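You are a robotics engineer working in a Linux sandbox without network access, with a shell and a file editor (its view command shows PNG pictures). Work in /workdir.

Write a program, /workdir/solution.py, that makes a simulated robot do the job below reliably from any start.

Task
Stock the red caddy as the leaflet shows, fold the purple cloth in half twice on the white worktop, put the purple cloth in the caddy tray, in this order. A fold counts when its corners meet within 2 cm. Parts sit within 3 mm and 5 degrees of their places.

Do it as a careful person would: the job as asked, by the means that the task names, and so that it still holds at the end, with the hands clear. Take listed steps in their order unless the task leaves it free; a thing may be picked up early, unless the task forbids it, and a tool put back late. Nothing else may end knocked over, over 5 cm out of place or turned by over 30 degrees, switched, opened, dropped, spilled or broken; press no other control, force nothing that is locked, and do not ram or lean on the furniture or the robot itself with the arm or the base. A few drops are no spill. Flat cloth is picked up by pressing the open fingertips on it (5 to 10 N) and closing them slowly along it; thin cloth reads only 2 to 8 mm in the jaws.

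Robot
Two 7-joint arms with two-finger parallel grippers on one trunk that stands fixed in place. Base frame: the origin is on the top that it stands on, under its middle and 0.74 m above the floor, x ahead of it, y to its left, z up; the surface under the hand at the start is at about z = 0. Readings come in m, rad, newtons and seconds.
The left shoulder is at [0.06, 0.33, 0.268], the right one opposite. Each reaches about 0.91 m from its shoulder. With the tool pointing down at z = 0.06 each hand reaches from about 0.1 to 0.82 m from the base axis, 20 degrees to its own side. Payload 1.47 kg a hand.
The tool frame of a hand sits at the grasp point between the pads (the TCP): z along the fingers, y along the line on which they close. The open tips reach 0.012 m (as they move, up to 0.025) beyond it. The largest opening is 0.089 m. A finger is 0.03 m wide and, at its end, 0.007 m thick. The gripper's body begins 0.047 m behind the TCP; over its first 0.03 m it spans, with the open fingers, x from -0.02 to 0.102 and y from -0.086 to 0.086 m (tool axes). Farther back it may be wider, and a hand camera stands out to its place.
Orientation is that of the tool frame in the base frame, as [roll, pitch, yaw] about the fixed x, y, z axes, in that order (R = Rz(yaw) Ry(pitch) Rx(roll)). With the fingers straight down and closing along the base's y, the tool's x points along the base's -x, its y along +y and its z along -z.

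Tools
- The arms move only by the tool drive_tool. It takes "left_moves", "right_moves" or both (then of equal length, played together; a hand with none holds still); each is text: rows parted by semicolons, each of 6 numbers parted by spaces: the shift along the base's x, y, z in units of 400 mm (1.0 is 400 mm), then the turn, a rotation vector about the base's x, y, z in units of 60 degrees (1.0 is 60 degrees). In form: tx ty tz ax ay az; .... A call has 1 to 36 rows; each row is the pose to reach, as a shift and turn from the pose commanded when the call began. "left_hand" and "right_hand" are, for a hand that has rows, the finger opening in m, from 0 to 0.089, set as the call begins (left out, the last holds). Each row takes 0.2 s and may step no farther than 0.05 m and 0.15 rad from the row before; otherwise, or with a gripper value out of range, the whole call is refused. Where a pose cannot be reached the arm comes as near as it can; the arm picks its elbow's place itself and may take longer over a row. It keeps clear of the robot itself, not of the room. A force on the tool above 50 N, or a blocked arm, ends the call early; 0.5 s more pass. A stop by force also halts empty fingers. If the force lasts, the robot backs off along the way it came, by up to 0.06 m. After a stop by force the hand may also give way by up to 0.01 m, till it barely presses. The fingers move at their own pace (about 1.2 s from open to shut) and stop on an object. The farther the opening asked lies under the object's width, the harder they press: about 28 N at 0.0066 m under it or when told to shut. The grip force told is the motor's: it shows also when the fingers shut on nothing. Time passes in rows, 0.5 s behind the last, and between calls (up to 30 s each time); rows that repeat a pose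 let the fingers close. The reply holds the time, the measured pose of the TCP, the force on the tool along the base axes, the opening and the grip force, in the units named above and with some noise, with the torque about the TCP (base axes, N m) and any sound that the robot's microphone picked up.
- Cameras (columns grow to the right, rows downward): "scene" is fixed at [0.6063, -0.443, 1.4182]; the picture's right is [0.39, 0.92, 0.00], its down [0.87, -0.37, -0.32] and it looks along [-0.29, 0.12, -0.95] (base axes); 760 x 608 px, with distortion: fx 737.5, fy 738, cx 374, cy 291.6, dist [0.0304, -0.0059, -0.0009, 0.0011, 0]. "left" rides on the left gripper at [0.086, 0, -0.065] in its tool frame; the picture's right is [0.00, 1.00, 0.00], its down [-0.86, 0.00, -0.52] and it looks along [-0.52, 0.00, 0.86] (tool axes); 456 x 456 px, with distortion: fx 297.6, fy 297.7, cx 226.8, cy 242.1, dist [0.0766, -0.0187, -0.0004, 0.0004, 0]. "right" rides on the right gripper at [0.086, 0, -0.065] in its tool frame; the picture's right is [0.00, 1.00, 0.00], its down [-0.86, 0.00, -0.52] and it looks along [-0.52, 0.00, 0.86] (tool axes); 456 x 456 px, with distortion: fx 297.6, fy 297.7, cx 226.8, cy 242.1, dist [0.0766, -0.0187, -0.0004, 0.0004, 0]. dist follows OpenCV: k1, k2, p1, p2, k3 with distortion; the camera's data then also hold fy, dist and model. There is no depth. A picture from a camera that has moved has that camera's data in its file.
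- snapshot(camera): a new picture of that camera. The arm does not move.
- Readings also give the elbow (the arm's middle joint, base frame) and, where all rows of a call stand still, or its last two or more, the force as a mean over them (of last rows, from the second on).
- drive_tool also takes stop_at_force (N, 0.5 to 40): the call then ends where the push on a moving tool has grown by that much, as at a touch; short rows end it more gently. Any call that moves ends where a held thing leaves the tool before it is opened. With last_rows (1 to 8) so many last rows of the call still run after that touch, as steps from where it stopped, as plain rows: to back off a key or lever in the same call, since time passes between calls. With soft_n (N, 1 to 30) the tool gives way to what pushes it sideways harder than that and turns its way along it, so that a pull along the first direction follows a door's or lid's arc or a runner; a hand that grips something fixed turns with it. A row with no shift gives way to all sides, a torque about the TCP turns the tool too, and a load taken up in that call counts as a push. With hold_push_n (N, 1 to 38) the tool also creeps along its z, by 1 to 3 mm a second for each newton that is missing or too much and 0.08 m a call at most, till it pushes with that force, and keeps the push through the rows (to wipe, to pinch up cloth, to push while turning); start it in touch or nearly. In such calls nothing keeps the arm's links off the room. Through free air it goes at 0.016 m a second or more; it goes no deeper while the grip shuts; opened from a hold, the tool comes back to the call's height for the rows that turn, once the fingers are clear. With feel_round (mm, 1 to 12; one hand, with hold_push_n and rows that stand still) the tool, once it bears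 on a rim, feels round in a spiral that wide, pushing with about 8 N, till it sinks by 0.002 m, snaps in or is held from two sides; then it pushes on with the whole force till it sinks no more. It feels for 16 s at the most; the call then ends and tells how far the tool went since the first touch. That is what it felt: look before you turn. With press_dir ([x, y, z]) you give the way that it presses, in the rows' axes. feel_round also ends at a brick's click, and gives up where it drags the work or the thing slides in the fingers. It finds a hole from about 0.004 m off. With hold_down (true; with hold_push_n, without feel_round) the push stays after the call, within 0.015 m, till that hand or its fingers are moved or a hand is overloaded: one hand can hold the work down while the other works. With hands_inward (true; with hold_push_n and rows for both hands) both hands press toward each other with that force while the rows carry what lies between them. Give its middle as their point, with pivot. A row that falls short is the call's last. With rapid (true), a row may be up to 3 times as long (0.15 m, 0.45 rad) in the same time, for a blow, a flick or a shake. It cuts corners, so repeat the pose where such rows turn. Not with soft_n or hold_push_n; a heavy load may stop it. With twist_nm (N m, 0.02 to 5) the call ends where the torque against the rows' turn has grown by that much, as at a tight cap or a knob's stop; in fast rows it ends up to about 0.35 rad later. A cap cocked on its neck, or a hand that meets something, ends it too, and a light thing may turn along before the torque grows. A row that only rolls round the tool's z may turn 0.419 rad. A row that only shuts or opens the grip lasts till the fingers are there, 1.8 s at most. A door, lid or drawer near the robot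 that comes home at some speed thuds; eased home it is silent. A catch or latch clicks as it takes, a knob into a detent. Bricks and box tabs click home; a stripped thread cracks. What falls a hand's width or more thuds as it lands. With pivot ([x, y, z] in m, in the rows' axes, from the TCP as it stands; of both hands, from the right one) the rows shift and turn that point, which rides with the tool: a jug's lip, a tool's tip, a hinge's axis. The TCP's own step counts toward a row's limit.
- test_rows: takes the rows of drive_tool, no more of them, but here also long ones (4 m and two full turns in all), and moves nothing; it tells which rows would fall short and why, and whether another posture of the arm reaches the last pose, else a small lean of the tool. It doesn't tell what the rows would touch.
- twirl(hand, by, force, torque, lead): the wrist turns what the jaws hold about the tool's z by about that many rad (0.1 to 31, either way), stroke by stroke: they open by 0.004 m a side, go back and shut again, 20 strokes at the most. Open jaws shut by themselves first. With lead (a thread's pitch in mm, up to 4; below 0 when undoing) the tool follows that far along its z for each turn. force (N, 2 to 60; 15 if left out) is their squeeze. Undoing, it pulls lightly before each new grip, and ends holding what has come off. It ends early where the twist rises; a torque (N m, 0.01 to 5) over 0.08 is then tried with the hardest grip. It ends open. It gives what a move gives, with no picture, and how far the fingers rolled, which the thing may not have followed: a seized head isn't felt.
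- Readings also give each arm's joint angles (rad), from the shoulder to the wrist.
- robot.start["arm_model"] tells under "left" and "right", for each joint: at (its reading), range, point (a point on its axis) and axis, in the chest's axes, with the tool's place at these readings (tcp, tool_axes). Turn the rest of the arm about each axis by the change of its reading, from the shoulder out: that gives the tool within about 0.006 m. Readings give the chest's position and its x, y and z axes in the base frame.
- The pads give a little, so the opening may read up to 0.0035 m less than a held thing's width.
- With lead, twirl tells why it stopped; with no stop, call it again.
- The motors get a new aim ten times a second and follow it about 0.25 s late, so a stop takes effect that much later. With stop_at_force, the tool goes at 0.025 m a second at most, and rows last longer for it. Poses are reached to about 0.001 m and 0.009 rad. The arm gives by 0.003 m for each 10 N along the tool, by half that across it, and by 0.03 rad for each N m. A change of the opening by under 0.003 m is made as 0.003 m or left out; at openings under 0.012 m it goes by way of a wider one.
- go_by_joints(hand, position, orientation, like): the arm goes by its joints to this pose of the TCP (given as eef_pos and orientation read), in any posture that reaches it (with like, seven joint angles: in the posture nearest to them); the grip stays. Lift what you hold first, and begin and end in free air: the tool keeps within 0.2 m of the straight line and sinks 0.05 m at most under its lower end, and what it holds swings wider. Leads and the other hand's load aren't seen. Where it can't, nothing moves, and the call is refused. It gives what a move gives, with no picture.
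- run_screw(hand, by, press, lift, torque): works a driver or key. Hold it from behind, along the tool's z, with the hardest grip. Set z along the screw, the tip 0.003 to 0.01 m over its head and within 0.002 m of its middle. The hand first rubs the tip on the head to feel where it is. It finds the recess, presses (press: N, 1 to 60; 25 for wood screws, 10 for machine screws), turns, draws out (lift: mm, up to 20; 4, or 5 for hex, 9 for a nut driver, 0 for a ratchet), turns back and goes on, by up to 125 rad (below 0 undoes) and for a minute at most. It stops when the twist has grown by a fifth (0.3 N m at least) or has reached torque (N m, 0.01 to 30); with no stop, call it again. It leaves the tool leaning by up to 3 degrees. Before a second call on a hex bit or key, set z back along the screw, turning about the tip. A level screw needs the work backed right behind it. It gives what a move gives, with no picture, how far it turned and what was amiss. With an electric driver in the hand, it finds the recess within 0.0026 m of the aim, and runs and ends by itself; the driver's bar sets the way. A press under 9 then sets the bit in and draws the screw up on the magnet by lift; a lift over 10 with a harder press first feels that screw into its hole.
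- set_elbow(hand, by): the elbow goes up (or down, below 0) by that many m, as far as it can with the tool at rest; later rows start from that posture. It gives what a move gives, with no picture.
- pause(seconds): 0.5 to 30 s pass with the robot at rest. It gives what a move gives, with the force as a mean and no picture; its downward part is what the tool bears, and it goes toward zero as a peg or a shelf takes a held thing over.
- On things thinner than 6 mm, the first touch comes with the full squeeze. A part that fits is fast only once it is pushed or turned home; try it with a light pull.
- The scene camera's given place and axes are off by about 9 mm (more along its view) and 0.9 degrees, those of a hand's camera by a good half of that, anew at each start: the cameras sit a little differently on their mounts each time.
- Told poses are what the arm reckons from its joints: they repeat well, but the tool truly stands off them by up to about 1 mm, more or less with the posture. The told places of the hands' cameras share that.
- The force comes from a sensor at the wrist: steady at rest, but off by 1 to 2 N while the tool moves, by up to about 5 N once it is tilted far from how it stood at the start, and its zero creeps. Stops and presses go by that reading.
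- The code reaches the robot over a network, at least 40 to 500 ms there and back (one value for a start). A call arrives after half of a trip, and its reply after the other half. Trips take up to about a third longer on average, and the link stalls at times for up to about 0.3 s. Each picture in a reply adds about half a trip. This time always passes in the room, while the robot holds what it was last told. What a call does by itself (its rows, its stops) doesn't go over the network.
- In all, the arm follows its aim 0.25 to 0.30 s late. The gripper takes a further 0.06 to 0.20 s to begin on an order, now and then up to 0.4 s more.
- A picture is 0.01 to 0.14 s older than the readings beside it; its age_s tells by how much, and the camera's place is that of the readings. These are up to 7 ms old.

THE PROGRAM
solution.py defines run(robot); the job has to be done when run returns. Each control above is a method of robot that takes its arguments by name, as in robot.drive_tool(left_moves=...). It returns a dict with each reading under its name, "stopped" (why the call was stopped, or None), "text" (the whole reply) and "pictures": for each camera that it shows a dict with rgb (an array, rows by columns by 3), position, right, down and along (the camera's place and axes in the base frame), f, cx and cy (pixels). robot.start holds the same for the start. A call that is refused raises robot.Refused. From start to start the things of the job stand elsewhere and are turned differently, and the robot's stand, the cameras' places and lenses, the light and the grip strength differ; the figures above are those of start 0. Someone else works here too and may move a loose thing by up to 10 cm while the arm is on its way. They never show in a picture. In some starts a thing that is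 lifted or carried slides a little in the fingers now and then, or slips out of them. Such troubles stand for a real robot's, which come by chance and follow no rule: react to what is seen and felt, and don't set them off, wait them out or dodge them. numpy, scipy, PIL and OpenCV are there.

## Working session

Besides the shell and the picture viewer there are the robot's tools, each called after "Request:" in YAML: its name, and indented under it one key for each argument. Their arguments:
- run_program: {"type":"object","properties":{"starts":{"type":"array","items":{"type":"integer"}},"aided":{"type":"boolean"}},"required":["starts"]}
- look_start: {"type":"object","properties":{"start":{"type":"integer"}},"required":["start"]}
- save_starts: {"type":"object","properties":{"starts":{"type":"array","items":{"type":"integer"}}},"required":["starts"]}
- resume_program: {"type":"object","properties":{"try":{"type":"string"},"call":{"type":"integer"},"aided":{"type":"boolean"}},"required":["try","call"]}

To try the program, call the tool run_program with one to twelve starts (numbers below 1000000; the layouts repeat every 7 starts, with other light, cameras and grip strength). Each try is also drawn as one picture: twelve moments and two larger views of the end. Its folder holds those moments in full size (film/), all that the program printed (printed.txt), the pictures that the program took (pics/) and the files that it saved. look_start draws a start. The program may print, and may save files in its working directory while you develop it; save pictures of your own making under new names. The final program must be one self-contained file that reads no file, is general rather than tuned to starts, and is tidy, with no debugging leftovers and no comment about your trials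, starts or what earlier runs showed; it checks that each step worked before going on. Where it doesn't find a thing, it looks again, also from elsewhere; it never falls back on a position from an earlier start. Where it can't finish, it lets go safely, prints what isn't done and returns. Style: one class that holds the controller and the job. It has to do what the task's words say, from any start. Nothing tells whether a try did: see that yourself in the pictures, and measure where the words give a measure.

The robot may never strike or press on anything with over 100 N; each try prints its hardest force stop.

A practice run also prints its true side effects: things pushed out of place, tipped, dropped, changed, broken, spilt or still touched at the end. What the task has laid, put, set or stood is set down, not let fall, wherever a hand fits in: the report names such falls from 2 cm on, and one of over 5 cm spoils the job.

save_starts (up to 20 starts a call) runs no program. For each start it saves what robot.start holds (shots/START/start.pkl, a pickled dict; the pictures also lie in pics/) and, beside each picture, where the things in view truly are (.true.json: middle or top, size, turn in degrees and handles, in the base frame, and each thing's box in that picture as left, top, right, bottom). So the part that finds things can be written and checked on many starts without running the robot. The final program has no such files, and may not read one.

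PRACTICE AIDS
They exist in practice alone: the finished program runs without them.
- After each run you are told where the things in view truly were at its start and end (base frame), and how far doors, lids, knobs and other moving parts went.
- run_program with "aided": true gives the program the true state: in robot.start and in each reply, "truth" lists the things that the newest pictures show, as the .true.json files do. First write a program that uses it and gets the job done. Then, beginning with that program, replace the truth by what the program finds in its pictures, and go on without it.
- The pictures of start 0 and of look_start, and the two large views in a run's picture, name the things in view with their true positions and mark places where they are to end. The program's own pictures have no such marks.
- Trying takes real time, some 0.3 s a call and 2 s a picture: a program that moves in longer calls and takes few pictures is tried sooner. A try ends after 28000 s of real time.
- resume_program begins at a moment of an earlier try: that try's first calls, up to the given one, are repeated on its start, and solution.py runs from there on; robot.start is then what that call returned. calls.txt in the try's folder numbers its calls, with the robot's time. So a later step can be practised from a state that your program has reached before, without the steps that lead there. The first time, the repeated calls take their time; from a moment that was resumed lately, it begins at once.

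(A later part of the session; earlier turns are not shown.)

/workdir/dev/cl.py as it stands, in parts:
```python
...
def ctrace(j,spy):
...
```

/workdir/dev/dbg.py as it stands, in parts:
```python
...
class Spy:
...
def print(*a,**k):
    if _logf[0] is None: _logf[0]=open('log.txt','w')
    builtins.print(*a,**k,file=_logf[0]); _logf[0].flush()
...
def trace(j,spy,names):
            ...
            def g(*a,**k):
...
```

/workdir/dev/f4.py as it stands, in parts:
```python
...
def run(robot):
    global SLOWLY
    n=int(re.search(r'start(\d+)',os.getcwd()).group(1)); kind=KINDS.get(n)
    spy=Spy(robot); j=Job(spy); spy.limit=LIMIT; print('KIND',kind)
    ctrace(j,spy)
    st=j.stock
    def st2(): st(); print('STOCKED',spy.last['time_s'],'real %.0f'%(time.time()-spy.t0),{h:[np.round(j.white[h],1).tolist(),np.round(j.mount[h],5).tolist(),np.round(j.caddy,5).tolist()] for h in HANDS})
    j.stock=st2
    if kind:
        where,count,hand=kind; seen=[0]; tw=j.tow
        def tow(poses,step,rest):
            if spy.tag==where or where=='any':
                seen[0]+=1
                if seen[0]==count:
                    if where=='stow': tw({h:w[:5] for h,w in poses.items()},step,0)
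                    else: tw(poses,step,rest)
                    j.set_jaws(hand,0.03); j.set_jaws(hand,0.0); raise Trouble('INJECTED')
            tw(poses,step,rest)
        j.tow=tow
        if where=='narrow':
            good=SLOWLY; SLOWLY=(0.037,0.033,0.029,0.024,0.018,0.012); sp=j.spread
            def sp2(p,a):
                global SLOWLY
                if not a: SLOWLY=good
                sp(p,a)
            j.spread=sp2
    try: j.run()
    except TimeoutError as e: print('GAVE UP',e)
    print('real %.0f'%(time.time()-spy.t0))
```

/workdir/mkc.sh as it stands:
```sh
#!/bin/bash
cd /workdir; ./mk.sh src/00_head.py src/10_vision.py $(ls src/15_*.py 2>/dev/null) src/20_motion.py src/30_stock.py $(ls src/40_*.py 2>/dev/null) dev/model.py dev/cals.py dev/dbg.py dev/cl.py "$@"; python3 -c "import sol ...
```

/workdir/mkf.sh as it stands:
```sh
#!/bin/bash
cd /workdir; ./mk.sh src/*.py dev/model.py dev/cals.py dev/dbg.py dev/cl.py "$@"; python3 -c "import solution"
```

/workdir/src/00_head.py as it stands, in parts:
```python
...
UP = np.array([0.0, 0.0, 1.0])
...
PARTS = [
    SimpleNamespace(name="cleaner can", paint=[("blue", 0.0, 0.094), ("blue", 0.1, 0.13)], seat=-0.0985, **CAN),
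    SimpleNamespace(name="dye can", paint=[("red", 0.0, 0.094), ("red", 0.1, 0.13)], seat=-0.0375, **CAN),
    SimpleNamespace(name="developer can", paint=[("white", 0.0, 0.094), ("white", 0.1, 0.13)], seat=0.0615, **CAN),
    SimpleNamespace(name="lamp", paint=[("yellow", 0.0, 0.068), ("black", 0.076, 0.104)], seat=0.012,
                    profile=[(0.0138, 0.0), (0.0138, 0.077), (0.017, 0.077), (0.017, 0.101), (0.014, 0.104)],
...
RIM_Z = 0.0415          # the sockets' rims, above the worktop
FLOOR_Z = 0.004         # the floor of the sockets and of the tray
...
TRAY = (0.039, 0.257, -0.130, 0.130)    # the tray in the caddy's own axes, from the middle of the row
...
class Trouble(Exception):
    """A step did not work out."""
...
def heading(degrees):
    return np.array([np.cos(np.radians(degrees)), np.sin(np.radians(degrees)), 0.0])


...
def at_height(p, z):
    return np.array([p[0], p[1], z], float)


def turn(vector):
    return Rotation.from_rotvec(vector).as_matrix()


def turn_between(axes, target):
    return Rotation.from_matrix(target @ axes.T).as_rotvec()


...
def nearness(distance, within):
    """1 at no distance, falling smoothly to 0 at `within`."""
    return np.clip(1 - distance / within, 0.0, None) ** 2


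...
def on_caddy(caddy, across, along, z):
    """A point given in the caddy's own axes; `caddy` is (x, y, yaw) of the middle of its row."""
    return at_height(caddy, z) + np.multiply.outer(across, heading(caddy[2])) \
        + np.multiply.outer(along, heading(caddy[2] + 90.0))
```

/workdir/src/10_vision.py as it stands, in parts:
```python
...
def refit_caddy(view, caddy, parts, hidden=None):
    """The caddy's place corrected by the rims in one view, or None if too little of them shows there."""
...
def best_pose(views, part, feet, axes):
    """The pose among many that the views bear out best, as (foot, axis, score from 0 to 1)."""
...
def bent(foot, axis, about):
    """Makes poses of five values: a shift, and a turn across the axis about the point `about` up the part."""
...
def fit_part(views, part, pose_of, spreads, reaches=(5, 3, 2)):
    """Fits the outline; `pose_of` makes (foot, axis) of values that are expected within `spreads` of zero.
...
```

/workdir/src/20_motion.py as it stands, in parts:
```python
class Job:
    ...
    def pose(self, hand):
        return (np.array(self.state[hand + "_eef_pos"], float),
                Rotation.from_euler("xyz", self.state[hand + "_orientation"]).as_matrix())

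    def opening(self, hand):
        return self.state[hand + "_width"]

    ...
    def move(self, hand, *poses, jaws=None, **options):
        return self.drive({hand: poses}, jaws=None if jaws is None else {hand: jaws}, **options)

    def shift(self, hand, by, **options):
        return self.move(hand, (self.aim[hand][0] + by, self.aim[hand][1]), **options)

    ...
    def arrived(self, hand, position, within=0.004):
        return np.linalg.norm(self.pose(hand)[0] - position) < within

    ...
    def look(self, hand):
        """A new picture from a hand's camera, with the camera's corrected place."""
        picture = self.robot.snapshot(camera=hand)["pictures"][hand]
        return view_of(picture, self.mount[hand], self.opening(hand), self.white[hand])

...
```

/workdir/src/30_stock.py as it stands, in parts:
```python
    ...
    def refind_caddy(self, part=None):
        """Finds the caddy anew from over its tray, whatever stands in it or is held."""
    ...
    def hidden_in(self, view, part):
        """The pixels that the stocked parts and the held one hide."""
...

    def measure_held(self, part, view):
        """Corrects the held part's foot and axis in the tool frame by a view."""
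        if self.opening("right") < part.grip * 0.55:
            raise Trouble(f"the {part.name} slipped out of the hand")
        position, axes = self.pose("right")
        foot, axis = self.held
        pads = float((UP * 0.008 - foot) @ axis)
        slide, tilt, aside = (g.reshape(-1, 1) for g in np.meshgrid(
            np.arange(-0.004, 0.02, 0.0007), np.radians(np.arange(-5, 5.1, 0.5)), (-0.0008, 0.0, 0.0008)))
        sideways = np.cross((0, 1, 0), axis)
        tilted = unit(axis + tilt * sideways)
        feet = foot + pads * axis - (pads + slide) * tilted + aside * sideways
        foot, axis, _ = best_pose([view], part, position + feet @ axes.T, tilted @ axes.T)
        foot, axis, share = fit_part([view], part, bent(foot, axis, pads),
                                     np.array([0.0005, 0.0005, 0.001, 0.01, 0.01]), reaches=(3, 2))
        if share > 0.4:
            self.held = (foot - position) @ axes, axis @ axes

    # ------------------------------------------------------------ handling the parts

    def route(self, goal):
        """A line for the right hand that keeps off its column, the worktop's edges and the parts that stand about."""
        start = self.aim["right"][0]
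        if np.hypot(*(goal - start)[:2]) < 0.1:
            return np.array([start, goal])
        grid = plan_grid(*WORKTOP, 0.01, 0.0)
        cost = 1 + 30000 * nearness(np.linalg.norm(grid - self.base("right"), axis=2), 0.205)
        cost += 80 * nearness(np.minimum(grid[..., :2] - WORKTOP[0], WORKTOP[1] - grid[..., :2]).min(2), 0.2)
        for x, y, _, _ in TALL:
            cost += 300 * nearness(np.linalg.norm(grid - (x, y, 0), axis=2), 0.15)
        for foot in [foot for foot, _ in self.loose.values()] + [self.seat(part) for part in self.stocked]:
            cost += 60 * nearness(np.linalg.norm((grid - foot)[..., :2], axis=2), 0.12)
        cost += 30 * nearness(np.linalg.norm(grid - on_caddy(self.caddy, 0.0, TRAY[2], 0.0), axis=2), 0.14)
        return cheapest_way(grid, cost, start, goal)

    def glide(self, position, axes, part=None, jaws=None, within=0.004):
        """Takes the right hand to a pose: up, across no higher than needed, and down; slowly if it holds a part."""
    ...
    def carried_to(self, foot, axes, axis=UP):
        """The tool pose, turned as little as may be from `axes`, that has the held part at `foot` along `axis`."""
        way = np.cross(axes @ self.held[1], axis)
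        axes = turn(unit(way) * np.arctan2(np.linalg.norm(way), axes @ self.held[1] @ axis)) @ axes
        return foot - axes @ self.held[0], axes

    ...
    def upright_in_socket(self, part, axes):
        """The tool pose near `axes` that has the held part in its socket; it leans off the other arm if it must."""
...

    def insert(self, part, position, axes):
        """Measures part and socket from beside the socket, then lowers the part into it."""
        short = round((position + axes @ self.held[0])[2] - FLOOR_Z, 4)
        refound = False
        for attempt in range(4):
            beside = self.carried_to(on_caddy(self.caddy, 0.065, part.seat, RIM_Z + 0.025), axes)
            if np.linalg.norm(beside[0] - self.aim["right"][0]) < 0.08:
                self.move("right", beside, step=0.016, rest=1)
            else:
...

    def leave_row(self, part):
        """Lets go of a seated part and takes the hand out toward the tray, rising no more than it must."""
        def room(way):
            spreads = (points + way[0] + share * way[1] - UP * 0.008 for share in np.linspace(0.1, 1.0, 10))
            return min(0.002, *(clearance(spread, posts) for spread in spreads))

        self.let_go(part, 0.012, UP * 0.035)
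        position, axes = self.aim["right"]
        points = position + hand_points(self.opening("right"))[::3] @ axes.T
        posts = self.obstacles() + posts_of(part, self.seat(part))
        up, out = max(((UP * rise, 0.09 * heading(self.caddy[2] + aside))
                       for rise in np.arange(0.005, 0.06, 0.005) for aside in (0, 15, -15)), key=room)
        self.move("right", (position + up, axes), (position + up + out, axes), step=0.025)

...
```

```bash
cd /workdir; python3 - <<'E'
p='src/30_stock.py'; s=open(p).read()
a=s.index('    def measure_held(self'); b=s.index('    # ------------------------------------------------------------ handling the parts')
s=s[:a]+'''    def measure_held(self, part, view):
        """Corrects the held part's foot and axis in the tool frame by a view; returns whether it still sits well.

        One view hardly tells a sideways slide from a tilt, so the smaller change is preferred.
        """
        def search(slides, tilts, asides):
            slide, tilt, aside = (g.reshape(-1, 1) for g in np.meshgrid(slides, np.radians(tilts), asides))
            tilted = np.cos(tilt) * axis + np.sin(tilt) * sideways
            feet = foot + pads * axis - (pads + slide) * tilted + aside * sideways
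            return best_pose([view], part, position + feet @ axes.T, tilted @ axes.T)

        if self.opening("right") < part.grip * 0.55:
            raise Trouble(f"the {part.name} slipped out of the hand")
        position, axes = self.pose("right")
        foot, axis = self.held
        pads, sideways = float((UP * 0.008 - foot) @ axis), np.cross((0, 1, 0), axis)
        fits = [search(np.arange(-0.004, 0.02, 0.0007), np.arange(-5, 5.1, 0.5), (-0.0008, 0.0, 0.0008))]
        fits += [search(np.arange(-0.004, 0.028, 0.0015), np.arange(-most, most + 1, 1.5), np.arange(-14, 15) * 0.0015)
                 for most in (4.5, 33)]
        kind = np.argmax([fit[2] + bonus for fit, bonus in zip(fits, (0.16, 0.0, -0.2))])
        foot, axis, share = fit_part([view], part, bent(*fits[kind][:2], pads),
                                     np.array([0.0005, 0.0005, 0.001, 0.01, 0.01]), reaches=(3, 2))
        if share > 0.4 or kind:
            self.held = (foot - position) @ axes, axis @ axes
        return kind == 0 and fits[0][2] > 0.5 and self.opening("right") > part.grip * 0.75

'''+s[b:]
a=s.index('    def insert(self'); b=s.index('    def leave_row(')
s=s[:a]+'''    def lower_into_socket(self, part, position, axes, short, feel):
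        """Takes the held part over its socket and down to this pose; returns whether it went in, else backs out."""
        def left_to_go():
            return (self.pose("right")[0] - position)[2]

        over = position + UP * (RIM_Z - FLOOR_Z + 0.012)
        if not self.move("right", (over + UP * 0.008, axes), (over, axes), step=0.005, stop_at_force=4, rest=1) \\
                and self.arrived("right", over):
            self.move("right", (position + UP * (short or -0.003), axes), step=0.005, stop_at_force=3, rest=1)
            if self.opening("right") < part.grip * 0.55:
                raise Trouble(f"the {part.name} slipped out of the hand")
            if feel and left_to_go() > 0.02:
                self.move("right", self.aim["right"], hold_push_n=8, feel_round=3, press_dir=[0, 0, -1], rest=2)
                self.move("right", (at_height(self.aim["right"][0], position[2] + short), axes),
                          step=0.005, stop_at_force=3)
            if left_to_go() < 0.016:
                return True
        self.shift("right", UP * (over[2] + 0.025 - self.aim["right"][0][2]), step=0.008)
        self.shift("right", 0.065 * heading(self.caddy[2]), step=0.016, rest=1)
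        return False

    def insert(self, part, position, axes):
        """Measures part and socket from beside the socket, then lowers the part into it."""
        short = round((position + axes @ self.held[0])[2] - FLOOR_Z, 4)
        refound = False
        for attempt in range(4):
            beside = self.carried_to(on_caddy(self.caddy, 0.065, part.seat, RIM_Z + 0.025), axes)
            if not self.arrived("right", beside[0], 0.03):
                self.glide(*beside, part)
            view = self.look("right")
            if not self.measure_held(part, view):
                raise Trouble(f"the {part.name} slid in the fingers")
            position, axes = self.pose("right")
            place = refit_caddy(view, self.caddy, PARTS, self.hidden_in(view, part))
            if place is not None:
                self.caddy = place
            elif not refound:
                refound = True
                self.refind_caddy(part)
                continue
            drift = self.aim["right"][0] - position, turn_between(axes, self.aim["right"][1])
            position, axes = self.upright_in_socket(part, axes)
            position, axes = position + drift[0], turn(drift[1]) @ axes
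            if self.lower_into_socket(part, position, axes, short, attempt > 0):
                return self.leave_row(part)
        raise Trouble(f"the {part.name} does not go into its socket")

'''+s[b:]
s=s.replace('''        cost += 30 * nearness(np.linalg.norm(grid - on_caddy(self.caddy, 0.0, TRAY[2], 0.0), axis=2), 0.14)
''','''        for across_row, along_row, weight in ((0.0, TRAY[2], 30), (-0.07, 0.0, 100)):
            place = on_caddy(self.caddy, across_row, along_row, 0.0)
            cost += weight * nearness(np.linalg.norm(grid - place, axis=2), 0.14)
''')
open(p,'w').write(s)
E
cat dev/dbg.py | head -120; cat dev/cl.py | head -120
```

```text
import pickle, time
np.set_printoptions(precision=4, suppress=True, linewidth=170)
class Spy:
    """wraps the robot: saves every picture with the state, logs stops"""
    def __init__(s,robot,verbose=False):
        s._r=robot; s.Refused=robot.Refused; s.start=dict(robot.start); s.start.setdefault('arm_model',MODEL); s.last=s.start; s.n=0; s.tag=''; s.truth={}; s.verbose=verbose; s.t0=time.time(); s.limit=1e9
        s.note(s.start)
    def note(s,r):
        for t in r.get('truth') or []: s.truth[t['name']]=t
    def __getattr__(s,name):
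        f=getattr(s._r,name)
        def call(**kw):
            if time.time()-s.t0>s.limit: raise TimeoutError('dev limit')
            try: r=f(**kw)
            except s.Refused as x:
                print('  REFUSED',name,str(x)[:150]); raise
            if name=='snapshot':
                s.note(r); c=kw['camera']; d=dict(r['pictures'][c]); d['truth']=r.get('truth'); d['tag']=s.tag; d['hand']=c
                d['state']={k:v for k,v in s.last.items() if k not in('pictures','text','truth','arm_model')}
                d['extra']=s.extra() if 'extra' in s.__dict__ else None
                pickle.dump(d,open(f's{s.n:03d}_{c}.pkl','wb')); s.n+=1
            elif name!='test_rows':
                s.last=r
                far='out of reach' in r['text']
                if far or (r['stopped'] and 'stop_at_force' not in kw) or s.verbose:
                    for h in HANDS:
                        if h+'_moves' in kw or kw.get('hand')==h: print(f"  [{r['time_s']:.1f}] {s.tag} {name} {h} {np.array(r[h+'_eef_pos'])} w {r[h+'_width']} F {r[h+'_ft_force']} q {np.round(r[h+'_joint angles'],2)} {'SHORT' if far else ''} {r['stopped'] or ''}")
                if far and s.verbose is not None: print('     ',[l[:300] for l in r['text'].split('\n') if 'reach' in l])
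                for l in r['text'].split('\n'):
                    if any(k in l.lower() for k in('sound','thud','heard','microphone')): print(f"  [{r['time_s']:.1f}] SOUND",l[:200])
            return r
        return call
import builtins
_logf=[None]
def print(*a,**k):
    if _logf[0] is None: _logf[0]=open('log.txt','w')
    builtins.print(*a,**k,file=_logf[0]); _logf[0].flush()
def brief(v):
    if isinstance(v,SimpleNamespace): return getattr(v,'name','view')
    if isinstance(v,np.ndarray): return str(np.round(v,4)).replace('\n','') if v.shape!=(3,3) else 'yaw%.0f/z%s'%(bearing(np.cross(v[:,1],-UP)),np.round(v[:,2],2)) if v.size<10 else 'arr'
    if isinstance(v,(tuple,list)): return '('+', '.join(brief(x) for x in v)+')' if len(v)<6 else '[%d]'%len(v)
    if isinstance(v,float): return '%.4f'%v
    return str(v)[:60]
def trace(j,spy,names):
    spy.extra=lambda:dict(mount=dict(j.mount),white=dict(j.white),caddy=j.caddy)
    for n in names:
        def mk(n,f):
            def g(*a,**k):
                old=spy.tag; spy.tag=n
                try: r=f(*a,**k)
                except Trouble as e:
                    print(f"[{spy.last['time_s']:.0f}] {n} TROUBLE {str(e)[:90]}"); raise
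                finally: spy.tag=old
                print(f"[{spy.last['time_s']:.0f} s{spy.n-1}] {n}",' '.join(brief(x) for x in a if isinstance(x,(SimpleNamespace,str)))[:30],'->',brief(r) if not(isinstance(r,np.ndarray) and r.size>12) else 'arr')
                if n=='survey': print('   ',{k:brief(v) for k,v in j.loose.items()})
                return r
            return g
        setattr(j,n,mk(n,getattr(j,n)))
def resumed(robot,n):
    spy=Spy(robot); j=Job(spy)
    for h in HANDS: j.white[h],j.mount[h],j.caddy=(np.array(x) for x in CALS[n][h])
    j.stocked=list(PARTS); spy.extra=lambda:dict(mount=dict(j.mount),white=dict(j.white),caddy=j.caddy)
    return spy,j
def scene(spy,tag=''):
    spy.tag=tag; r=spy.snapshot(camera='scene'); return corners(spy,tag)
def corners(spy,tag=''):
    t=spy.truth['purple cloth']; c=np.array(t['own_corners'])
    print(f"[{spy.last['time_s']:.0f} s{spy.n-1}]",tag,np.round(c*1000).astype(int).tolist(),'open',t.get('lies_open'),'top',t.get('top_z')); return c
def hands(j):
    for h in HANDS: print('   ',h,j.pose(h)[0],'w',j.opening(h),'F',j.state[h+'_ft_force'],'q',np.round(j.state[h+'_joint angles'],2))
def pinch(j,hand,point,axes,opening=0.04,push=7):
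    j.move(hand,tipped(point+UP*0.015,axes,opening),jaws=opening,rest=2)
    j.move(hand,tipped(point-UP*0.012,axes,opening),step=0.004,stop_at_force=4)
    j.move(hand,j.aim[hand],rest=2,hold_push_n=push)
    j.move(hand,j.aim[hand],jaws=0.0,rest=8,hold_push_n=push)
    print('pinch',hand,j.opening(hand),j.pose(hand)[0])
def path(j,pts,yl,yr,RL,RR,**k):
    return j.drive({'left':[tipped([x,yl,z],RL) for x,z in pts],'right':[tipped([x,yr,z],RR) for x,z in pts]},**k)
def overview(j,spy,tag):
    j.park('left'); j.swing('right',np.array([0.30,-0.24,0.27]),tool(0,-8)); spy.tag=tag; v=j.look('right'); corners(spy,tag); return v
def lay_forward(j,spy,yl,yr,RL,RR,x0=0.16,x1=0.40,hang=0.28):
    path(j,[(x0,hang+0.05),(x0,hang-0.01)],yl,yr,RL,RR,rest=3); corners(spy,'touch')
    path(j,[((x0+x1)/2,0.11),(x1,0.012)],yl,yr,RL,RR,step=0.02,rest=2)
def release(j,hs=HANDS,w=0.04,up=0.1):
    j.drive({h:[j.aim[h]] for h in hs},jaws={h:w for h in hs})
    j.drive({h:[(j.aim[h][0]+UP*up,j.aim[h][1])] for h in hs},step=0.025)
def taut(j,limit=3.0,step=0.008,most=30):
    for k in range(most):
        d=unit(j.aim['left'][0]-j.aim['right'][0])
        f=(np.array(j.state['right_ft_force'])-j.state['left_ft_force'])@d/2
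        if f>limit: break
        j.drive({'left':[(j.aim['left'][0]+d*step/2,j.aim['left'][1])],'right':[(j.aim['right'][0]-d*step/2,j.aim['right'][1])]},rest=2)
    print('taut',np.linalg.norm(j.pose('left')[0]-j.pose('right')[0]),f)
def tip_near(j,hand,at,side,h=0.16):
    """look from straight above at the tip nearest to `at`"""
    R=tool(side); p=at_height(at+0.015*heading(side),h)-R@CAMERA_AT
    if np.linalg.norm(p-j.aim[hand][0])<0.15 and np.linalg.norm(turn_between(R,j.aim[hand][1]))<1.2: j.move(hand,(p,R),jaws=0.06,rest=1)
    else: j.swing(hand,p,R)
    v=j.look(hand); pl=cloth_plan([v]); ts=tips_of(pl)
    return min(ts,key=lambda t:np.linalg.norm(t.at-at))
def pinch2(j,hand,point,axes,opening=0.04,push=7,slow=False):
    j.move(hand,tipped(point+UP*0.012,axes,opening),jaws=opening,rest=1)
    j.move(hand,tipped(point-UP*0.012,axes,opening),step=0.005,stop_at_force=4)
    j.move(hand,j.aim[hand],rest=2,hold_push_n=push)
    if slow:
        for w in np.arange(opening-0.008,0.011,-0.008): j.move(hand,j.aim[hand],jaws=w,rest=1,hold_push_n=push)
    j.move(hand,j.aim[hand],jaws=0.0,rest=5,hold_push_n=push)
    return j.opening(hand)
def pinch_both(j,spots,opening=0.04,push=7):
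    """spots: {hand:(point,axes)}"""
    j.drive({h:[tipped(p+UP*0.012,R,opening)] for h,(p,R) in spots.items()},jaws={h:opening for h in spots},rest=1)
    for h,(p,R) in spots.items():
        j.move(h,tipped(p-UP*0.012,R,opening),step=0.005,stop_at_force=4)
        j.move(h,j.aim[h],rest=2,hold_push_n=push)
        j.move(h,j.aim[h],jaws=0.0,rest=5,hold_push_n=push)
        print('pinch',h,j.opening(h),j.pose(h)[0]-p)
def gaps(c):
    d=cdist(c,c)*1000; return ' '.join('%d%d:%.0f'%(a,b,d[a,b]) for a in range(4) for b in range(a+1,4))
def pairpath(j,pts,off,RL,RR,**k):
    off=np.array(off)
    return j.drive({'left':[tipped(np.array(p)+off,RL) for p in pts],'right':[tipped(np.array(p)-off,RR) for p in pts]},**k)
def ctrace(j,spy):
    spy.extra=lambda:dict(mount=dict(j.mount),white=dict(j.white),caddy=j.caddy)
    trace(j,spy,['stretch','lay_out','lay_alone','take_flank','fold_first','fold_second','stow','put_down','next_step'])
    vc=j.view_cloth
    def vc2(*a):
        spy.tag='view'; pl=vc(*a)
        if pl is None: print('no plan'); return pl
        q,s=quadrangle(pl); q=q[np.argsort([(-90.0 - bearing(c - q.mean(0))) % 360 for c in q])]
        t='sides %s stray %.0f'%(np.round(np.linalg.norm(q-np.roll(q,-1,0),axis=1)*1000).astype(int),s*1000)
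        if 'purple cloth' in spy.truth: c=np.array(spy.truth['purple cloth']['own_corners']); print(f"[{spy.last['time_s']:.0f} s{spy.n-1}] view",str(np.round(c*1000).astype(int).tolist()).replace(' ',''),t,'gaps',np.sort(np.round(cdist(c,c)[np.triu_indices(4,1)]*1000).astype(int))[[0,1,5]])
        else: print(f"[{spy.last['time_s']:.0f} s{spy.n-1}] view",t)
        return pl
    j.view_cloth=vc2
    ru=j.pinch
    def ru2(g,*a):
        r=ru(g,*a); print('     pinch',*['%s %s yaw %.0f w %.1f'%(h,np.round(j.fingertips(h)*1000).astype(int),yaw_of(j.pose(h)[1]),j.opening(h)*1000) for h in g]); return r
    j.pinch=ru2
    bt=j.best_tip
    def bt2(pl,h,*a):
        t=bt(pl,h,*a)
        if t is None: print('     no tip',h); return t
        c=np.array(spy.truth['purple cloth']['own_corners']) if 'purple cloth' in spy.truth else np.zeros((4,3)); d=np.linalg.norm((c-t.at)[:,:2],axis=1)
        print('     tip',h,t.at[:2],'@%.0f'%bearing(t.out),(t.shares*100).astype(int),'corner %d at %.0f mm'%(d.argmin(),d.min()*1000)); return t
    j.best_tip=bt2
def lview(j,spy,tag):
    j.swing('left',np.array([0.3,-0.2,0.27]),tool(0,-8)); j.set_jaws('left',0.089); spy.tag=tag; v=j.look('left'); print('   ',gaps(corners(spy,tag))); return v
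def shots(j,spy,tag,hs=HANDS):
    for h in hs: spy.tag=tag; spy.snapshot(camera=h)
    c=corners(spy,tag); print('    w',[j.opening(h) for h in HANDS],gaps(c))
def ys(spy,tag,cam='left'):
    spy.snapshot(camera=cam); c=np.array(spy.truth['purple cloth']['own_corners']); print(tag,'y',np.round(c[:,1]*1000).astype(int),'x',np.round(c[:,0]*1000).astype(int),'z',np.round(c[:,2]*1000).astype(int),'max %.0f'%(cdist(c,c).max()*1000))
def edge_x(j,y):
    j.hover('left',*j.fingers_at('left',(0.36,y,0.08),0,0.06),0.06)
    pl=cloth_plan([j.look('left')]); o=pl.outline; return o[np.abs(o[:,1]-y)<0.01][:,0].max()
def trial(j,spy,y,opening,push,stepw,inset=0.013):
    x=edge_x(j,y); h='left'; z=np.zeros(3)
    j.press(h,np.array([x-inset,y,0.0]),0,opening,push,2)
    if stepw:
        for w in np.arange(opening-stepw,0.0115,-stepw): j.shift(h,z,jaws=w,hold_push_n=push)
    j.shift(h,z,jaws=0.0,rest=5,hold_push_n=push); w=j.opening(h)
    spy.tag='%g %g %g w%.1f'%(opening,push,stepw,w*1000); spy.snapshot(camera=h)
    print(spy.n-1,'y %.3f x %.3f'%(y,x),spy.tag,'z %.4f'%j.pose(h)[0][2])
    if x>0.385: j.shift(h,heading(180)*(x-0.378),step=0.005,hold_push_n=3)
    for w in np.arange(0.016,opening+0.006,0.012): j.shift(h,z,jaws=w,rest=1,hold_push_n=5)
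    j.shift(h,UP*0.03); print('   ',j.pose(h)[0],j.aim[h][0],j.opening(h))
```

```bash
cd /workdir; cat > dev/p4.py <<'E'
import os,re
LIMIT=2400
KINDS={122:('lay_out',2,'left'),123:('stretch',3,'right'),124:('fold_first',2,'left'),125:('fold_first',1,'right'),126:('fold_second',1,'left'),127:('fold_second',2,'right'),128:('stow',1,'right'),129:('stow',1,'right'),130:('stretch',2,'left')}
E
python3 - <<'E'
p='/workdir/dev/f4.py'; s=open(p).read()
s=s.replace("""    except TimeoutError as e: print('GAVE UP',e)
""","""    except TimeoutError as e: print('GAVE UP',e)
    except Exception:
        import traceback; print('CRASH',traceback.format_exc())
""")
s=s.replace("    ctrace(j,spy)\n","    ctrace(j,spy); trace(j,spy,['measure_held','lower_into_socket','set_in_tray','stand_up'])\n")
open(p,'w').write(s)
E
./mkf.sh dev/p4.py dev/f4.py
```

```text
(no output)
```

Request:
run_program:
  starts: [122,123,124,125,126,127,128,129,130,131,132,133]
  aided: true

```text
start 122: the program ran to its end; ended at 1133 s after 603 calls; force stops 0; side effects: wiping cloth is still touched; picture: runs/088_start122/film.png
truly, at the start (base frame, m): cleaner can middle [0.204, -0.557, 0.067], turned 148.0 degrees; dye can middle [0.108, -0.674, 0.067], turned 88.0 degrees; developer can middle [0.174, -0.39, 0.067], turned 120.0 degrees; pocket lamp middle [0.205, -0.682, 0.052], turned 96.0 degrees; marking crayon middle [0.367, -0.449, 0.043], turned 64.0 degrees; purple cloth middle [0.227, -0.266, 0.019], its own corners [[0.198, -0.319, 0.001], [0.143, -0.22, 0.001], [0.334, -0.242, 0.001], [0.223, -0.389, 0.002]], 28% lying open; white worktop top [0.044, -0.24, 0.0], turned 90.0 degrees; caddy tray top [0.254, 0.095, 0.004], turned 90.0 degrees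; clipboard middle [-0.148, -0.73, 0.009], turned 94.0 degrees
truly, at the end (base frame, m): cleaner can middle [0.108, -0.003, 0.071], turned -137.0 degrees; dye can middle [0.107, 0.059, 0.071], turned -106.0 degrees; developer can middle [0.107, 0.156, 0.071], turned -135.0 degrees; pocket lamp middle [0.107, 0.108, 0.056], turned -108.0 degrees; marking crayon middle [0.107, 0.205, 0.047], turned 153.0 degrees; purple cloth middle [0.262, -0.294, 0.009], its own corners [[0.171, -0.156, 0.036], [0.404, -0.158, 0.001], [0.378, -0.465, 0.001], [0.171, -0.411, 0.045]], 69% lying open; white worktop top [0.044, -0.24, 0.0], turned 90.0 degrees; caddy tray top [0.255, 0.095, 0.004], turned 90.0 degrees; red caddy middle [0.217, 0.095, 0.021], turned 90.0 degrees; leaflet middle [-0.182, -0.207, 0.133], turned 82.0 degrees

start 123: the program ran to its end; ended at 970 s after 485 calls; force stops 0; side effects: wiping cloth is still touched; picture: runs/088_start123/film.png
truly, at the start (base frame, m): cleaner can middle [0.342, -0.459, 0.067], turned 99.0 degrees; dye can middle [0.081, -0.7, 0.067], turned 114.0 degrees; developer can middle [0.011, -0.541, 0.067], turned 148.0 degrees; pocket lamp middle [0.145, -0.571, 0.052], turned 84.0 degrees; marking crayon middle [0.195, -0.607, 0.043], turned 69.0 degrees; purple cloth middle [0.227, -0.266, 0.019], its own corners [[0.198, -0.319, 0.001], [0.143, -0.22, 0.001], [0.334, -0.243, 0.001], [0.223, -0.389, 0.002]], 28% lying open; white worktop top [0.044, -0.24, 0.0], turned 90.0 degrees; caddy tray top [0.255, 0.095, 0.004], turned 90.0 degrees; clipboard middle [-0.148, -0.73, 0.009], turned 94.0 degrees; red caddy middle [0.217, 0.095, 0.021], turned 90.0 degrees
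truly, at the end (base frame, m): cleaner can middle [0.107, -0.002, 0.071], turned 142.0 degrees; dye can middle [0.107, 0.059, 0.071], turned -76.0 degrees; developer can middle [0.108, 0.157, 0.071], turned -25.0 degrees; pocket lamp middle [0.108, 0.108, 0.056], turned -122.0 degrees; marking crayon middle [0.107, 0.204, 0.047], turned 54.0 degrees; purple cloth middle [0.316, -0.443, 0.012], its own corners [[0.333, -0.378, 0.01], [0.324, -0.582, 0.036], [0.28, -0.396, 0.001], [0.367, -0.316, 0.001]], 32% lying open; white worktop top [0.044, -0.24, 0.0], turned 90.0 degrees; caddy tray top [0.255, 0.095, 0.004], turned 90.0 degrees

start 124: the program ran to its end; ended at 1067 s after 444 calls; force stops 0; side effects: wiping cloth is still touched; picture: runs/088_start124/film.png
truly, at the start (base frame, m): cleaner can middle [0.207, -0.451, 0.067], turned 92.0 degrees; dye can middle [0.094, -0.624, 0.067], turned 150.0 degrees; developer can middle [0.216, -0.559, 0.067], turned 142.0 degrees; pocket lamp middle [0.242, -0.643, 0.052], turned 64.0 degrees; marking crayon middle [0.339, -0.518, 0.043], turned 58.0 degrees; purple cloth middle [0.227, -0.266, 0.019], its own corners [[0.198, -0.319, 0.001], [0.143, -0.22, 0.001], [0.334, -0.243, 0.001], [0.223, -0.389, 0.002]], 28% lying open; white worktop top [0.044, -0.24, 0.0], turned 90.0 degrees; caddy tray top [0.255, 0.095, 0.004], turned 90.0 degrees; clipboard middle [-0.148, -0.73, 0.009], turned 94.0 degrees; red caddy middle [0.217, 0.095, 0.021], turned 90.0 degrees
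truly, at the end (base frame, m): cleaner can middle [0.107, -0.003, 0.071], turned 143.0 degrees; dye can middle [0.107, 0.058, 0.071], turned -42.0 degrees; developer can middle [0.108, 0.158, 0.071], turned -78.0 degrees; pocket lamp middle [0.108, 0.108, 0.056], turned -153.0 degrees; marking crayon middle [0.108, 0.205, 0.047], turned 15.0 degrees; purple cloth middle [0.3, -0.449, 0.013], its own corners [[0.359, -0.294, 0.008], [0.308, -0.366, 0.001], [0.343, -0.436, 0.001], [0.322, -0.486, 0.016]], 30% lying open; white worktop top [0.044, -0.24, 0.0], turned 90.0 degrees; caddy tray top [0.255, 0.095, 0.004], turned 90.0 degrees

start 125: the program ran to its end; ended at 1039 s after 477 calls; force stops 0; side effects: wiping cloth is still touched; picture: runs/088_start125/film.png
truly, at the start (base frame, m): cleaner can middle [0.228, -0.463, 0.067], turned 131.0 degrees; dye can middle [0.075, -0.676, 0.067], turned 136.0 degrees; developer can middle [0.033, -0.518, 0.067], turned 167.0 degrees; pocket lamp middle [0.115, -0.518, 0.052], turned 96.0 degrees; marking crayon middle [0.355, -0.521, 0.043], turned 116.0 degrees; purple cloth middle [0.227, -0.266, 0.019], its own corners [[0.198, -0.319, 0.001], [0.143, -0.22, 0.001], [0.334, -0.243, 0.001], [0.223, -0.389, 0.002]], 28% lying open; caddy tray top [0.255, 0.095, 0.004], turned 90.0 degrees; clipboard middle [-0.148, -0.73, 0.009], turned 94.0 degrees
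truly, at the end (base frame, m): cleaner can middle [0.107, -0.003, 0.071], turned -174.0 degrees; dye can middle [0.107, 0.059, 0.071], turned -52.0 degrees; developer can middle [0.108, 0.158, 0.071], turned -30.0 degrees; pocket lamp middle [0.107, 0.108, 0.056], turned -107.0 degrees; marking crayon middle [0.108, 0.205, 0.047], turned 68.0 degrees; purple cloth middle [0.238, -0.279, 0.007], its own corners [[0.327, -0.117, 0.013], [0.169, -0.167, 0.038], [0.156, -0.405, 0.001], [0.39, -0.372, 0.019]], 58% lying open; white worktop top [0.044, -0.24, 0.0], turned 90.0 degrees; caddy tray top [0.255, 0.095, 0.004], turned 90.0 degrees; red caddy middle [0.217, 0.095, 0.021], turned 90.0 degrees; leaflet middle [-0.136, -0.308, 0.133], turned 87.0 degrees

start 126: the program ran to its end; ended at 1074 s after 561 calls; force stops 0; side effects: wiping cloth is still touched; picture: runs/088_start126/film.png
truly, at the start (base frame, m): cleaner can middle [0.195, -0.527, 0.067], turned 83.0 degrees; dye can middle [0.066, -0.681, 0.067], turned 103.0 degrees; developer can middle [0.158, -0.412, 0.067], turned 142.0 degrees; pocket lamp middle [0.325, -0.622, 0.052], turned 75.0 degrees; marking crayon middle [0.267, -0.491, 0.043], turned 96.0 degrees; purple cloth middle [0.227, -0.266, 0.019], its own corners [[0.198, -0.319, 0.001], [0.143, -0.22, 0.001], [0.334, -0.242, 0.001], [0.223, -0.389, 0.002]], 28% lying open; white worktop top [0.044, -0.24, 0.0], turned 90.0 degrees; caddy tray top [0.254, 0.095, 0.004], turned 90.0 degrees; clipboard middle [-0.148, -0.73, 0.009], turned 94.0 degrees; red caddy middle [0.217, 0.095, 0.021], turned 90.0 degrees
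truly, at the end (base frame, m): cleaner can middle [0.109, -0.002, 0.071], turned 156.0 degrees; dye can middle [0.108, 0.058, 0.071], turned -84.0 degrees; developer can middle [0.107, 0.157, 0.071], turned -111.0 degrees; pocket lamp middle [0.107, 0.107, 0.056], turned 24.0 degrees; marking crayon middle [0.108, 0.204, 0.047], turned 55.0 degrees; purple cloth middle [0.215, -0.304, 0.019], its own corners [[0.181, -0.278, 0.001], [0.161, -0.492, 0.021], [0.357, -0.318, 0.067], [0.168, -0.112, 0.058]], 39% lying open; white worktop top [0.044, -0.24, 0.0], turned 90.0 degrees; caddy tray top [0.255, 0.095, 0.004], turned 90.0 degrees; red caddy middle [0.217, 0.095, 0.021], turned 90.0 degrees; leaflet middle [-0.23, -0.199, 0.133], turned 90.0 degrees

start 127: the program ran to its end; ended at 1113 s after 538 calls; force stops 4, the hardest at 69 N; side effects: wiping cloth is still touched; picture: runs/088_start127/film.png
truly, at the start (base frame, m): cleaner can middle [0.162, -0.429, 0.067], turned 122.0 degrees; dye can middle [0.072, -0.643, 0.067], turned 143.0 degrees; developer can middle [-0.009, -0.491, 0.067], turned 146.0 degrees; pocket lamp middle [0.207, -0.605, 0.052], turned 119.0 degrees; marking crayon middle [0.259, -0.405, 0.043], turned 79.0 degrees; purple cloth middle [0.227, -0.266, 0.019], its own corners [[0.198, -0.319, 0.001], [0.143, -0.22, 0.001], [0.334, -0.242, 0.001], [0.223, -0.389, 0.002]], 28% lying open; white worktop top [0.044, -0.24, 0.0], turned 90.0 degrees; caddy tray top [0.254, 0.095, 0.004], turned 90.0 degrees; clipboard middle [-0.148, -0.73, 0.009], turned 94.0 degrees; red caddy middle [0.217, 0.095, 0.021], turned 90.0 degrees
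truly, at the end (base frame, m): dye can middle [0.108, 0.058, 0.071], turned -46.0 degrees; developer can middle [0.107, 0.158, 0.071], turned -64.0 degrees; pocket lamp middle [0.108, 0.108, 0.056], turned -96.0 degrees; purple cloth middle [0.298, -0.461, 0.013], its own corners [[0.361, -0.379, 0.001], [0.294, -0.386, 0.02], [0.349, -0.581, 0.001], [0.308, -0.56, 0.011]], 31% lying open; caddy tray top [0.255, 0.095, 0.004], turned 90.0 degrees

start 128: the program ran to its end; ended at 1061 s after 517 calls; force stops 4, the hardest at 67 N; side effects: wiping cloth is still touched; picture: runs/088_start128/film.png
truly, at the start (base frame, m): cleaner can middle [0.177, -0.435, 0.067], turned 121.0 degrees; dye can middle [0.082, -0.662, 0.067], turned 121.0 degrees; developer can middle [0.086, -0.477, 0.067], turned 155.0 degrees; pocket lamp middle [0.163, -0.543, 0.052], turned 89.0 degrees; marking crayon middle [0.228, -0.609, 0.043], turned 125.0 degrees; purple cloth middle [0.227, -0.266, 0.019], its own corners [[0.198, -0.319, 0.001], [0.143, -0.22, 0.001], [0.334, -0.242, 0.001], [0.223, -0.389, 0.002]], 28% lying open; white worktop top [0.044, -0.24, 0.0], turned 90.0 degrees; caddy tray top [0.254, 0.095, 0.004], turned 90.0 degrees; clipboard middle [-0.148, -0.73, 0.009], turned 94.0 degrees; red caddy middle [0.217, 0.095, 0.021], turned 90.0 degrees
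truly, at the end (base frame, m): cleaner can middle [0.108, -0.002, 0.071], turned 159.0 degrees; dye can middle [0.107, 0.059, 0.071], turned -67.0 degrees; developer can middle [0.108, 0.158, 0.071], turned -59.0 degrees; pocket lamp middle [0.108, 0.108, 0.056], turned -124.0 degrees; marking crayon middle [0.108, 0.204, 0.047], turned 109.0 degrees; purple cloth middle [0.337, -0.253, 0.012], its own corners [[0.348, -0.117, 0.048], [0.21, -0.293, 0.02], [0.383, -0.463, 0.005], [0.424, -0.157, -0.003]], 52% lying open; white worktop top [0.044, -0.24, 0.0], turned 90.0 degrees; caddy tray top [0.255, 0.095, 0.004], turned 90.0 degrees; red caddy middle [0.217, 0.095, 0.021], turned 90.0 degrees

start 129: the program ran to its end; ended at 974 s after 496 calls; force stops 0; side effects: wiping cloth is still touched; picture: runs/088_start129/film.png
truly, at the start (base frame, m): cleaner can middle [0.204, -0.557, 0.067], turned 148.0 degrees; dye can middle [0.107, -0.674, 0.067], turned 88.0 degrees; developer can middle [0.173, -0.39, 0.067], turned 120.0 degrees; pocket lamp middle [0.205, -0.682, 0.052], turned 96.0 degrees; marking crayon middle [0.367, -0.449, 0.043], turned 64.0 degrees; purple cloth middle [0.227, -0.266, 0.019], its own corners [[0.198, -0.319, 0.001], [0.143, -0.22, 0.001], [0.334, -0.243, 0.001], [0.223, -0.389, 0.002]], 28% lying open; white worktop top [0.044, -0.24, 0.0], turned 90.0 degrees; caddy tray top [0.255, 0.095, 0.004], turned 90.0 degrees; clipboard middle [-0.148, -0.73, 0.009], turned 94.0 degrees
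truly, at the end (base frame, m): cleaner can middle [0.108, -0.003, 0.071], turned -142.0 degrees; dye can middle [0.107, 0.058, 0.071], turned -112.0 degrees; developer can middle [0.107, 0.158, 0.071], turned -144.0 degrees; pocket lamp middle [0.107, 0.107, 0.056], turned -111.0 degrees; marking crayon middle [0.108, 0.205, 0.047], turned 7.0 degrees; purple cloth middle [0.302, -0.205, 0.072], its own corners [[0.223, -0.135, 0.045], [0.305, -0.29, 0.002], [0.488, -0.252, 0.029], [0.305, -0.198, 0.264]], 26% lying open; white worktop top [0.044, -0.24, 0.0], turned 90.0 degrees; caddy tray top [0.255, 0.095, 0.004], turned 90.0 degrees; red caddy middle [0.217, 0.095, 0.021], turned 90.0 degrees

start 130: the program ran to its end; ended at 1206 s after 510 calls; force stops 0; side effects: wiping cloth is still touched; picture: runs/088_start130/film.png
truly, at the start (base frame, m): cleaner can middle [0.342, -0.459, 0.067], turned 99.0 degrees; dye can middle [0.081, -0.7, 0.067], turned 114.0 degrees; developer can middle [0.011, -0.541, 0.067], turned 148.0 degrees; pocket lamp middle [0.145, -0.571, 0.052], turned 84.0 degrees; marking crayon middle [0.195, -0.607, 0.043], turned 69.0 degrees; purple cloth middle [0.227, -0.266, 0.019], its own corners [[0.198, -0.319, 0.001], [0.143, -0.22, 0.001], [0.334, -0.242, 0.001], [0.223, -0.389, 0.002]], 28% lying open; white worktop top [0.044, -0.24, 0.0], turned 90.0 degrees; caddy tray top [0.254, 0.095, 0.004], turned 90.0 degrees; red caddy middle [0.217, 0.095, 0.021], turned 90.0 degrees; clipboard middle [-0.148, -0.73, 0.009], turned 94.0 degrees
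truly, at the end (base frame, m): cleaner can middle [0.108, -0.002, 0.071], turned 142.0 degrees; dye can middle [0.108, 0.058, 0.071], turned -75.0 degrees; developer can middle [0.109, 0.156, 0.071], turned -26.0 degrees; pocket lamp middle [0.108, 0.108, 0.056], turned -123.0 degrees; marking crayon middle [0.109, 0.204, 0.047], turned 53.0 degrees; purple cloth middle [0.278, -0.209, 0.014], its own corners [[0.302, -0.342, 0.006], [0.203, -0.117, 0.001], [0.332, -0.129, 0.039], [0.419, -0.238, -0.022]], 44% lying open; white worktop top [0.044, -0.24, 0.0], turned 90.0 degrees; caddy tray top [0.255, 0.095, 0.004], turned 90.0 degrees; red caddy middle [0.217, 0.095, 0.021], turned 90.0 degrees

start 131: the program ran to its end; ended at 1246 s after 642 calls; force stops 0; side effects: wiping cloth is still touched; picture: runs/088_start131/film.png
truly, at the start (base frame, m): cleaner can middle [0.207, -0.451, 0.067], turned 92.0 degrees; dye can middle [0.094, -0.624, 0.067], turned 150.0 degrees; developer can middle [0.216, -0.559, 0.067], turned 143.0 degrees; pocket lamp middle [0.243, -0.643, 0.052], turned 64.0 degrees; marking crayon middle [0.339, -0.518, 0.043], turned 58.0 degrees; purple cloth middle [0.227, -0.266, 0.019], its own corners [[0.198, -0.319, 0.001], [0.143, -0.22, 0.001], [0.334, -0.242, 0.001], [0.223, -0.389, 0.002]], 28% lying open; clipboard middle [-0.148, -0.73, 0.009], turned 94.0 degrees; red caddy middle [0.217, 0.095, 0.021], turned 90.0 degrees
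truly, at the end (base frame, m): cleaner can middle [0.108, -0.003, 0.071], turned 144.0 degrees; dye can middle [0.108, 0.057, 0.071], turned -43.0 degrees; developer can middle [0.108, 0.157, 0.071], turned -77.0 degrees; purple cloth middle [0.306, -0.43, 0.013], its own corners [[0.261, -0.411, 0.001], [0.287, -0.605, 0.009], [0.278, -0.395, 0.016], [0.401, -0.266, 0.009]], 36% lying open; caddy tray top [0.255, 0.095, 0.004], turned 90.0 degrees; red caddy middle [0.217, 0.095, 0.021], turned 90.0 degrees

start 132: the program ran to its end; ended at 1158 s after 570 calls; force stops 0; side effects: wiping cloth is still touched; picture: runs/088_start132/film.png
truly, at the start (base frame, m): cleaner can middle [0.228, -0.463, 0.067], turned 131.0 degrees; dye can middle [0.075, -0.676, 0.067], turned 136.0 degrees; developer can middle [0.033, -0.518, 0.067], turned 167.0 degrees; pocket lamp middle [0.115, -0.518, 0.052], turned 96.0 degrees; marking crayon middle [0.355, -0.521, 0.043], turned 116.0 degrees; purple cloth middle [0.227, -0.266, 0.019], its own corners [[0.198, -0.319, 0.001], [0.143, -0.22, 0.001], [0.334, -0.243, 0.001], [0.223, -0.389, 0.002]], 28% lying open; white worktop top [0.044, -0.24, 0.0], turned 90.0 degrees; caddy tray top [0.255, 0.095, 0.004], turned 90.0 degrees; clipboard middle [-0.148, -0.73, 0.009], turned 94.0 degrees; red caddy middle [0.217, 0.095, 0.021], turned 90.0 degrees
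truly, at the end (base frame, m): cleaner can middle [0.107, -0.002, 0.071], turned -173.0 degrees; dye can middle [0.108, 0.057, 0.071], turned -53.0 degrees; developer can middle [0.107, 0.158, 0.071], turned -33.0 degrees; pocket lamp middle [0.108, 0.107, 0.056], turned -107.0 degrees; marking crayon middle [0.108, 0.205, 0.047], turned 68.0 degrees; purple cloth middle [0.297, -0.258, 0.287], its own corners [[0.298, -0.478, 0.342], [0.335, -0.223, 0.215], [0.305, -0.171, 0.293], [0.3, -0.297, 0.121]], 12% lying open; white worktop top [0.044, -0.24, 0.0], turned 90.0 degrees; caddy tray top [0.255, 0.095, 0.004], turned 90.0 degrees; red caddy middle [0.217, 0.095, 0.021], turned 90.0 degrees

start 133: the program ran to its end; ended at 1115 s after 575 calls; force stops 0; side effects: wiping cloth is still touched; picture: runs/088_start133/film.png
truly, at the start (base frame, m): cleaner can middle [0.195, -0.527, 0.067], turned 83.0 degrees; dye can middle [0.066, -0.681, 0.067], turned 103.0 degrees; developer can middle [0.158, -0.412, 0.067], turned 142.0 degrees; pocket lamp middle [0.325, -0.622, 0.052], turned 75.0 degrees; marking crayon middle [0.267, -0.491, 0.043], turned 96.0 degrees; purple cloth middle [0.227, -0.266, 0.019], its own corners [[0.198, -0.319, 0.001], [0.143, -0.22, 0.001], [0.334, -0.242, 0.001], [0.223, -0.389, 0.002]], 28% lying open; white worktop top [0.044, -0.24, 0.0], turned 90.0 degrees; caddy tray top [0.254, 0.095, 0.004], turned 90.0 degrees; clipboard middle [-0.148, -0.73, 0.009], turned 94.0 degrees; red caddy middle [0.217, 0.095, 0.021], turned 90.0 degrees
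truly, at the end (base frame, m): cleaner can middle [0.112, -0.002, 0.071], turned 154.0 degrees; dye can middle [0.112, 0.058, 0.071], turned -86.0 degrees; developer can middle [0.112, 0.159, 0.071], turned -112.0 degrees; pocket lamp middle [0.113, 0.109, 0.056], turned -153.0 degrees; marking crayon middle [0.113, 0.205, 0.047], turned 55.0 degrees; purple cloth middle [0.397, -0.144, -0.018], its own corners [[0.352, -0.115, 0.022], [0.381, -0.09, 0.056], [0.428, -0.167, -0.22], [0.366, -0.116, 0.055]], 12% lying open; white worktop top [0.044, -0.24, 0.0], turned 90.0 degrees; caddy tray top [0.259, 0.096, 0.004], turned 90.0 degrees; red caddy middle [0.222, 0.096, 0.021], turned 90.0 degrees
```

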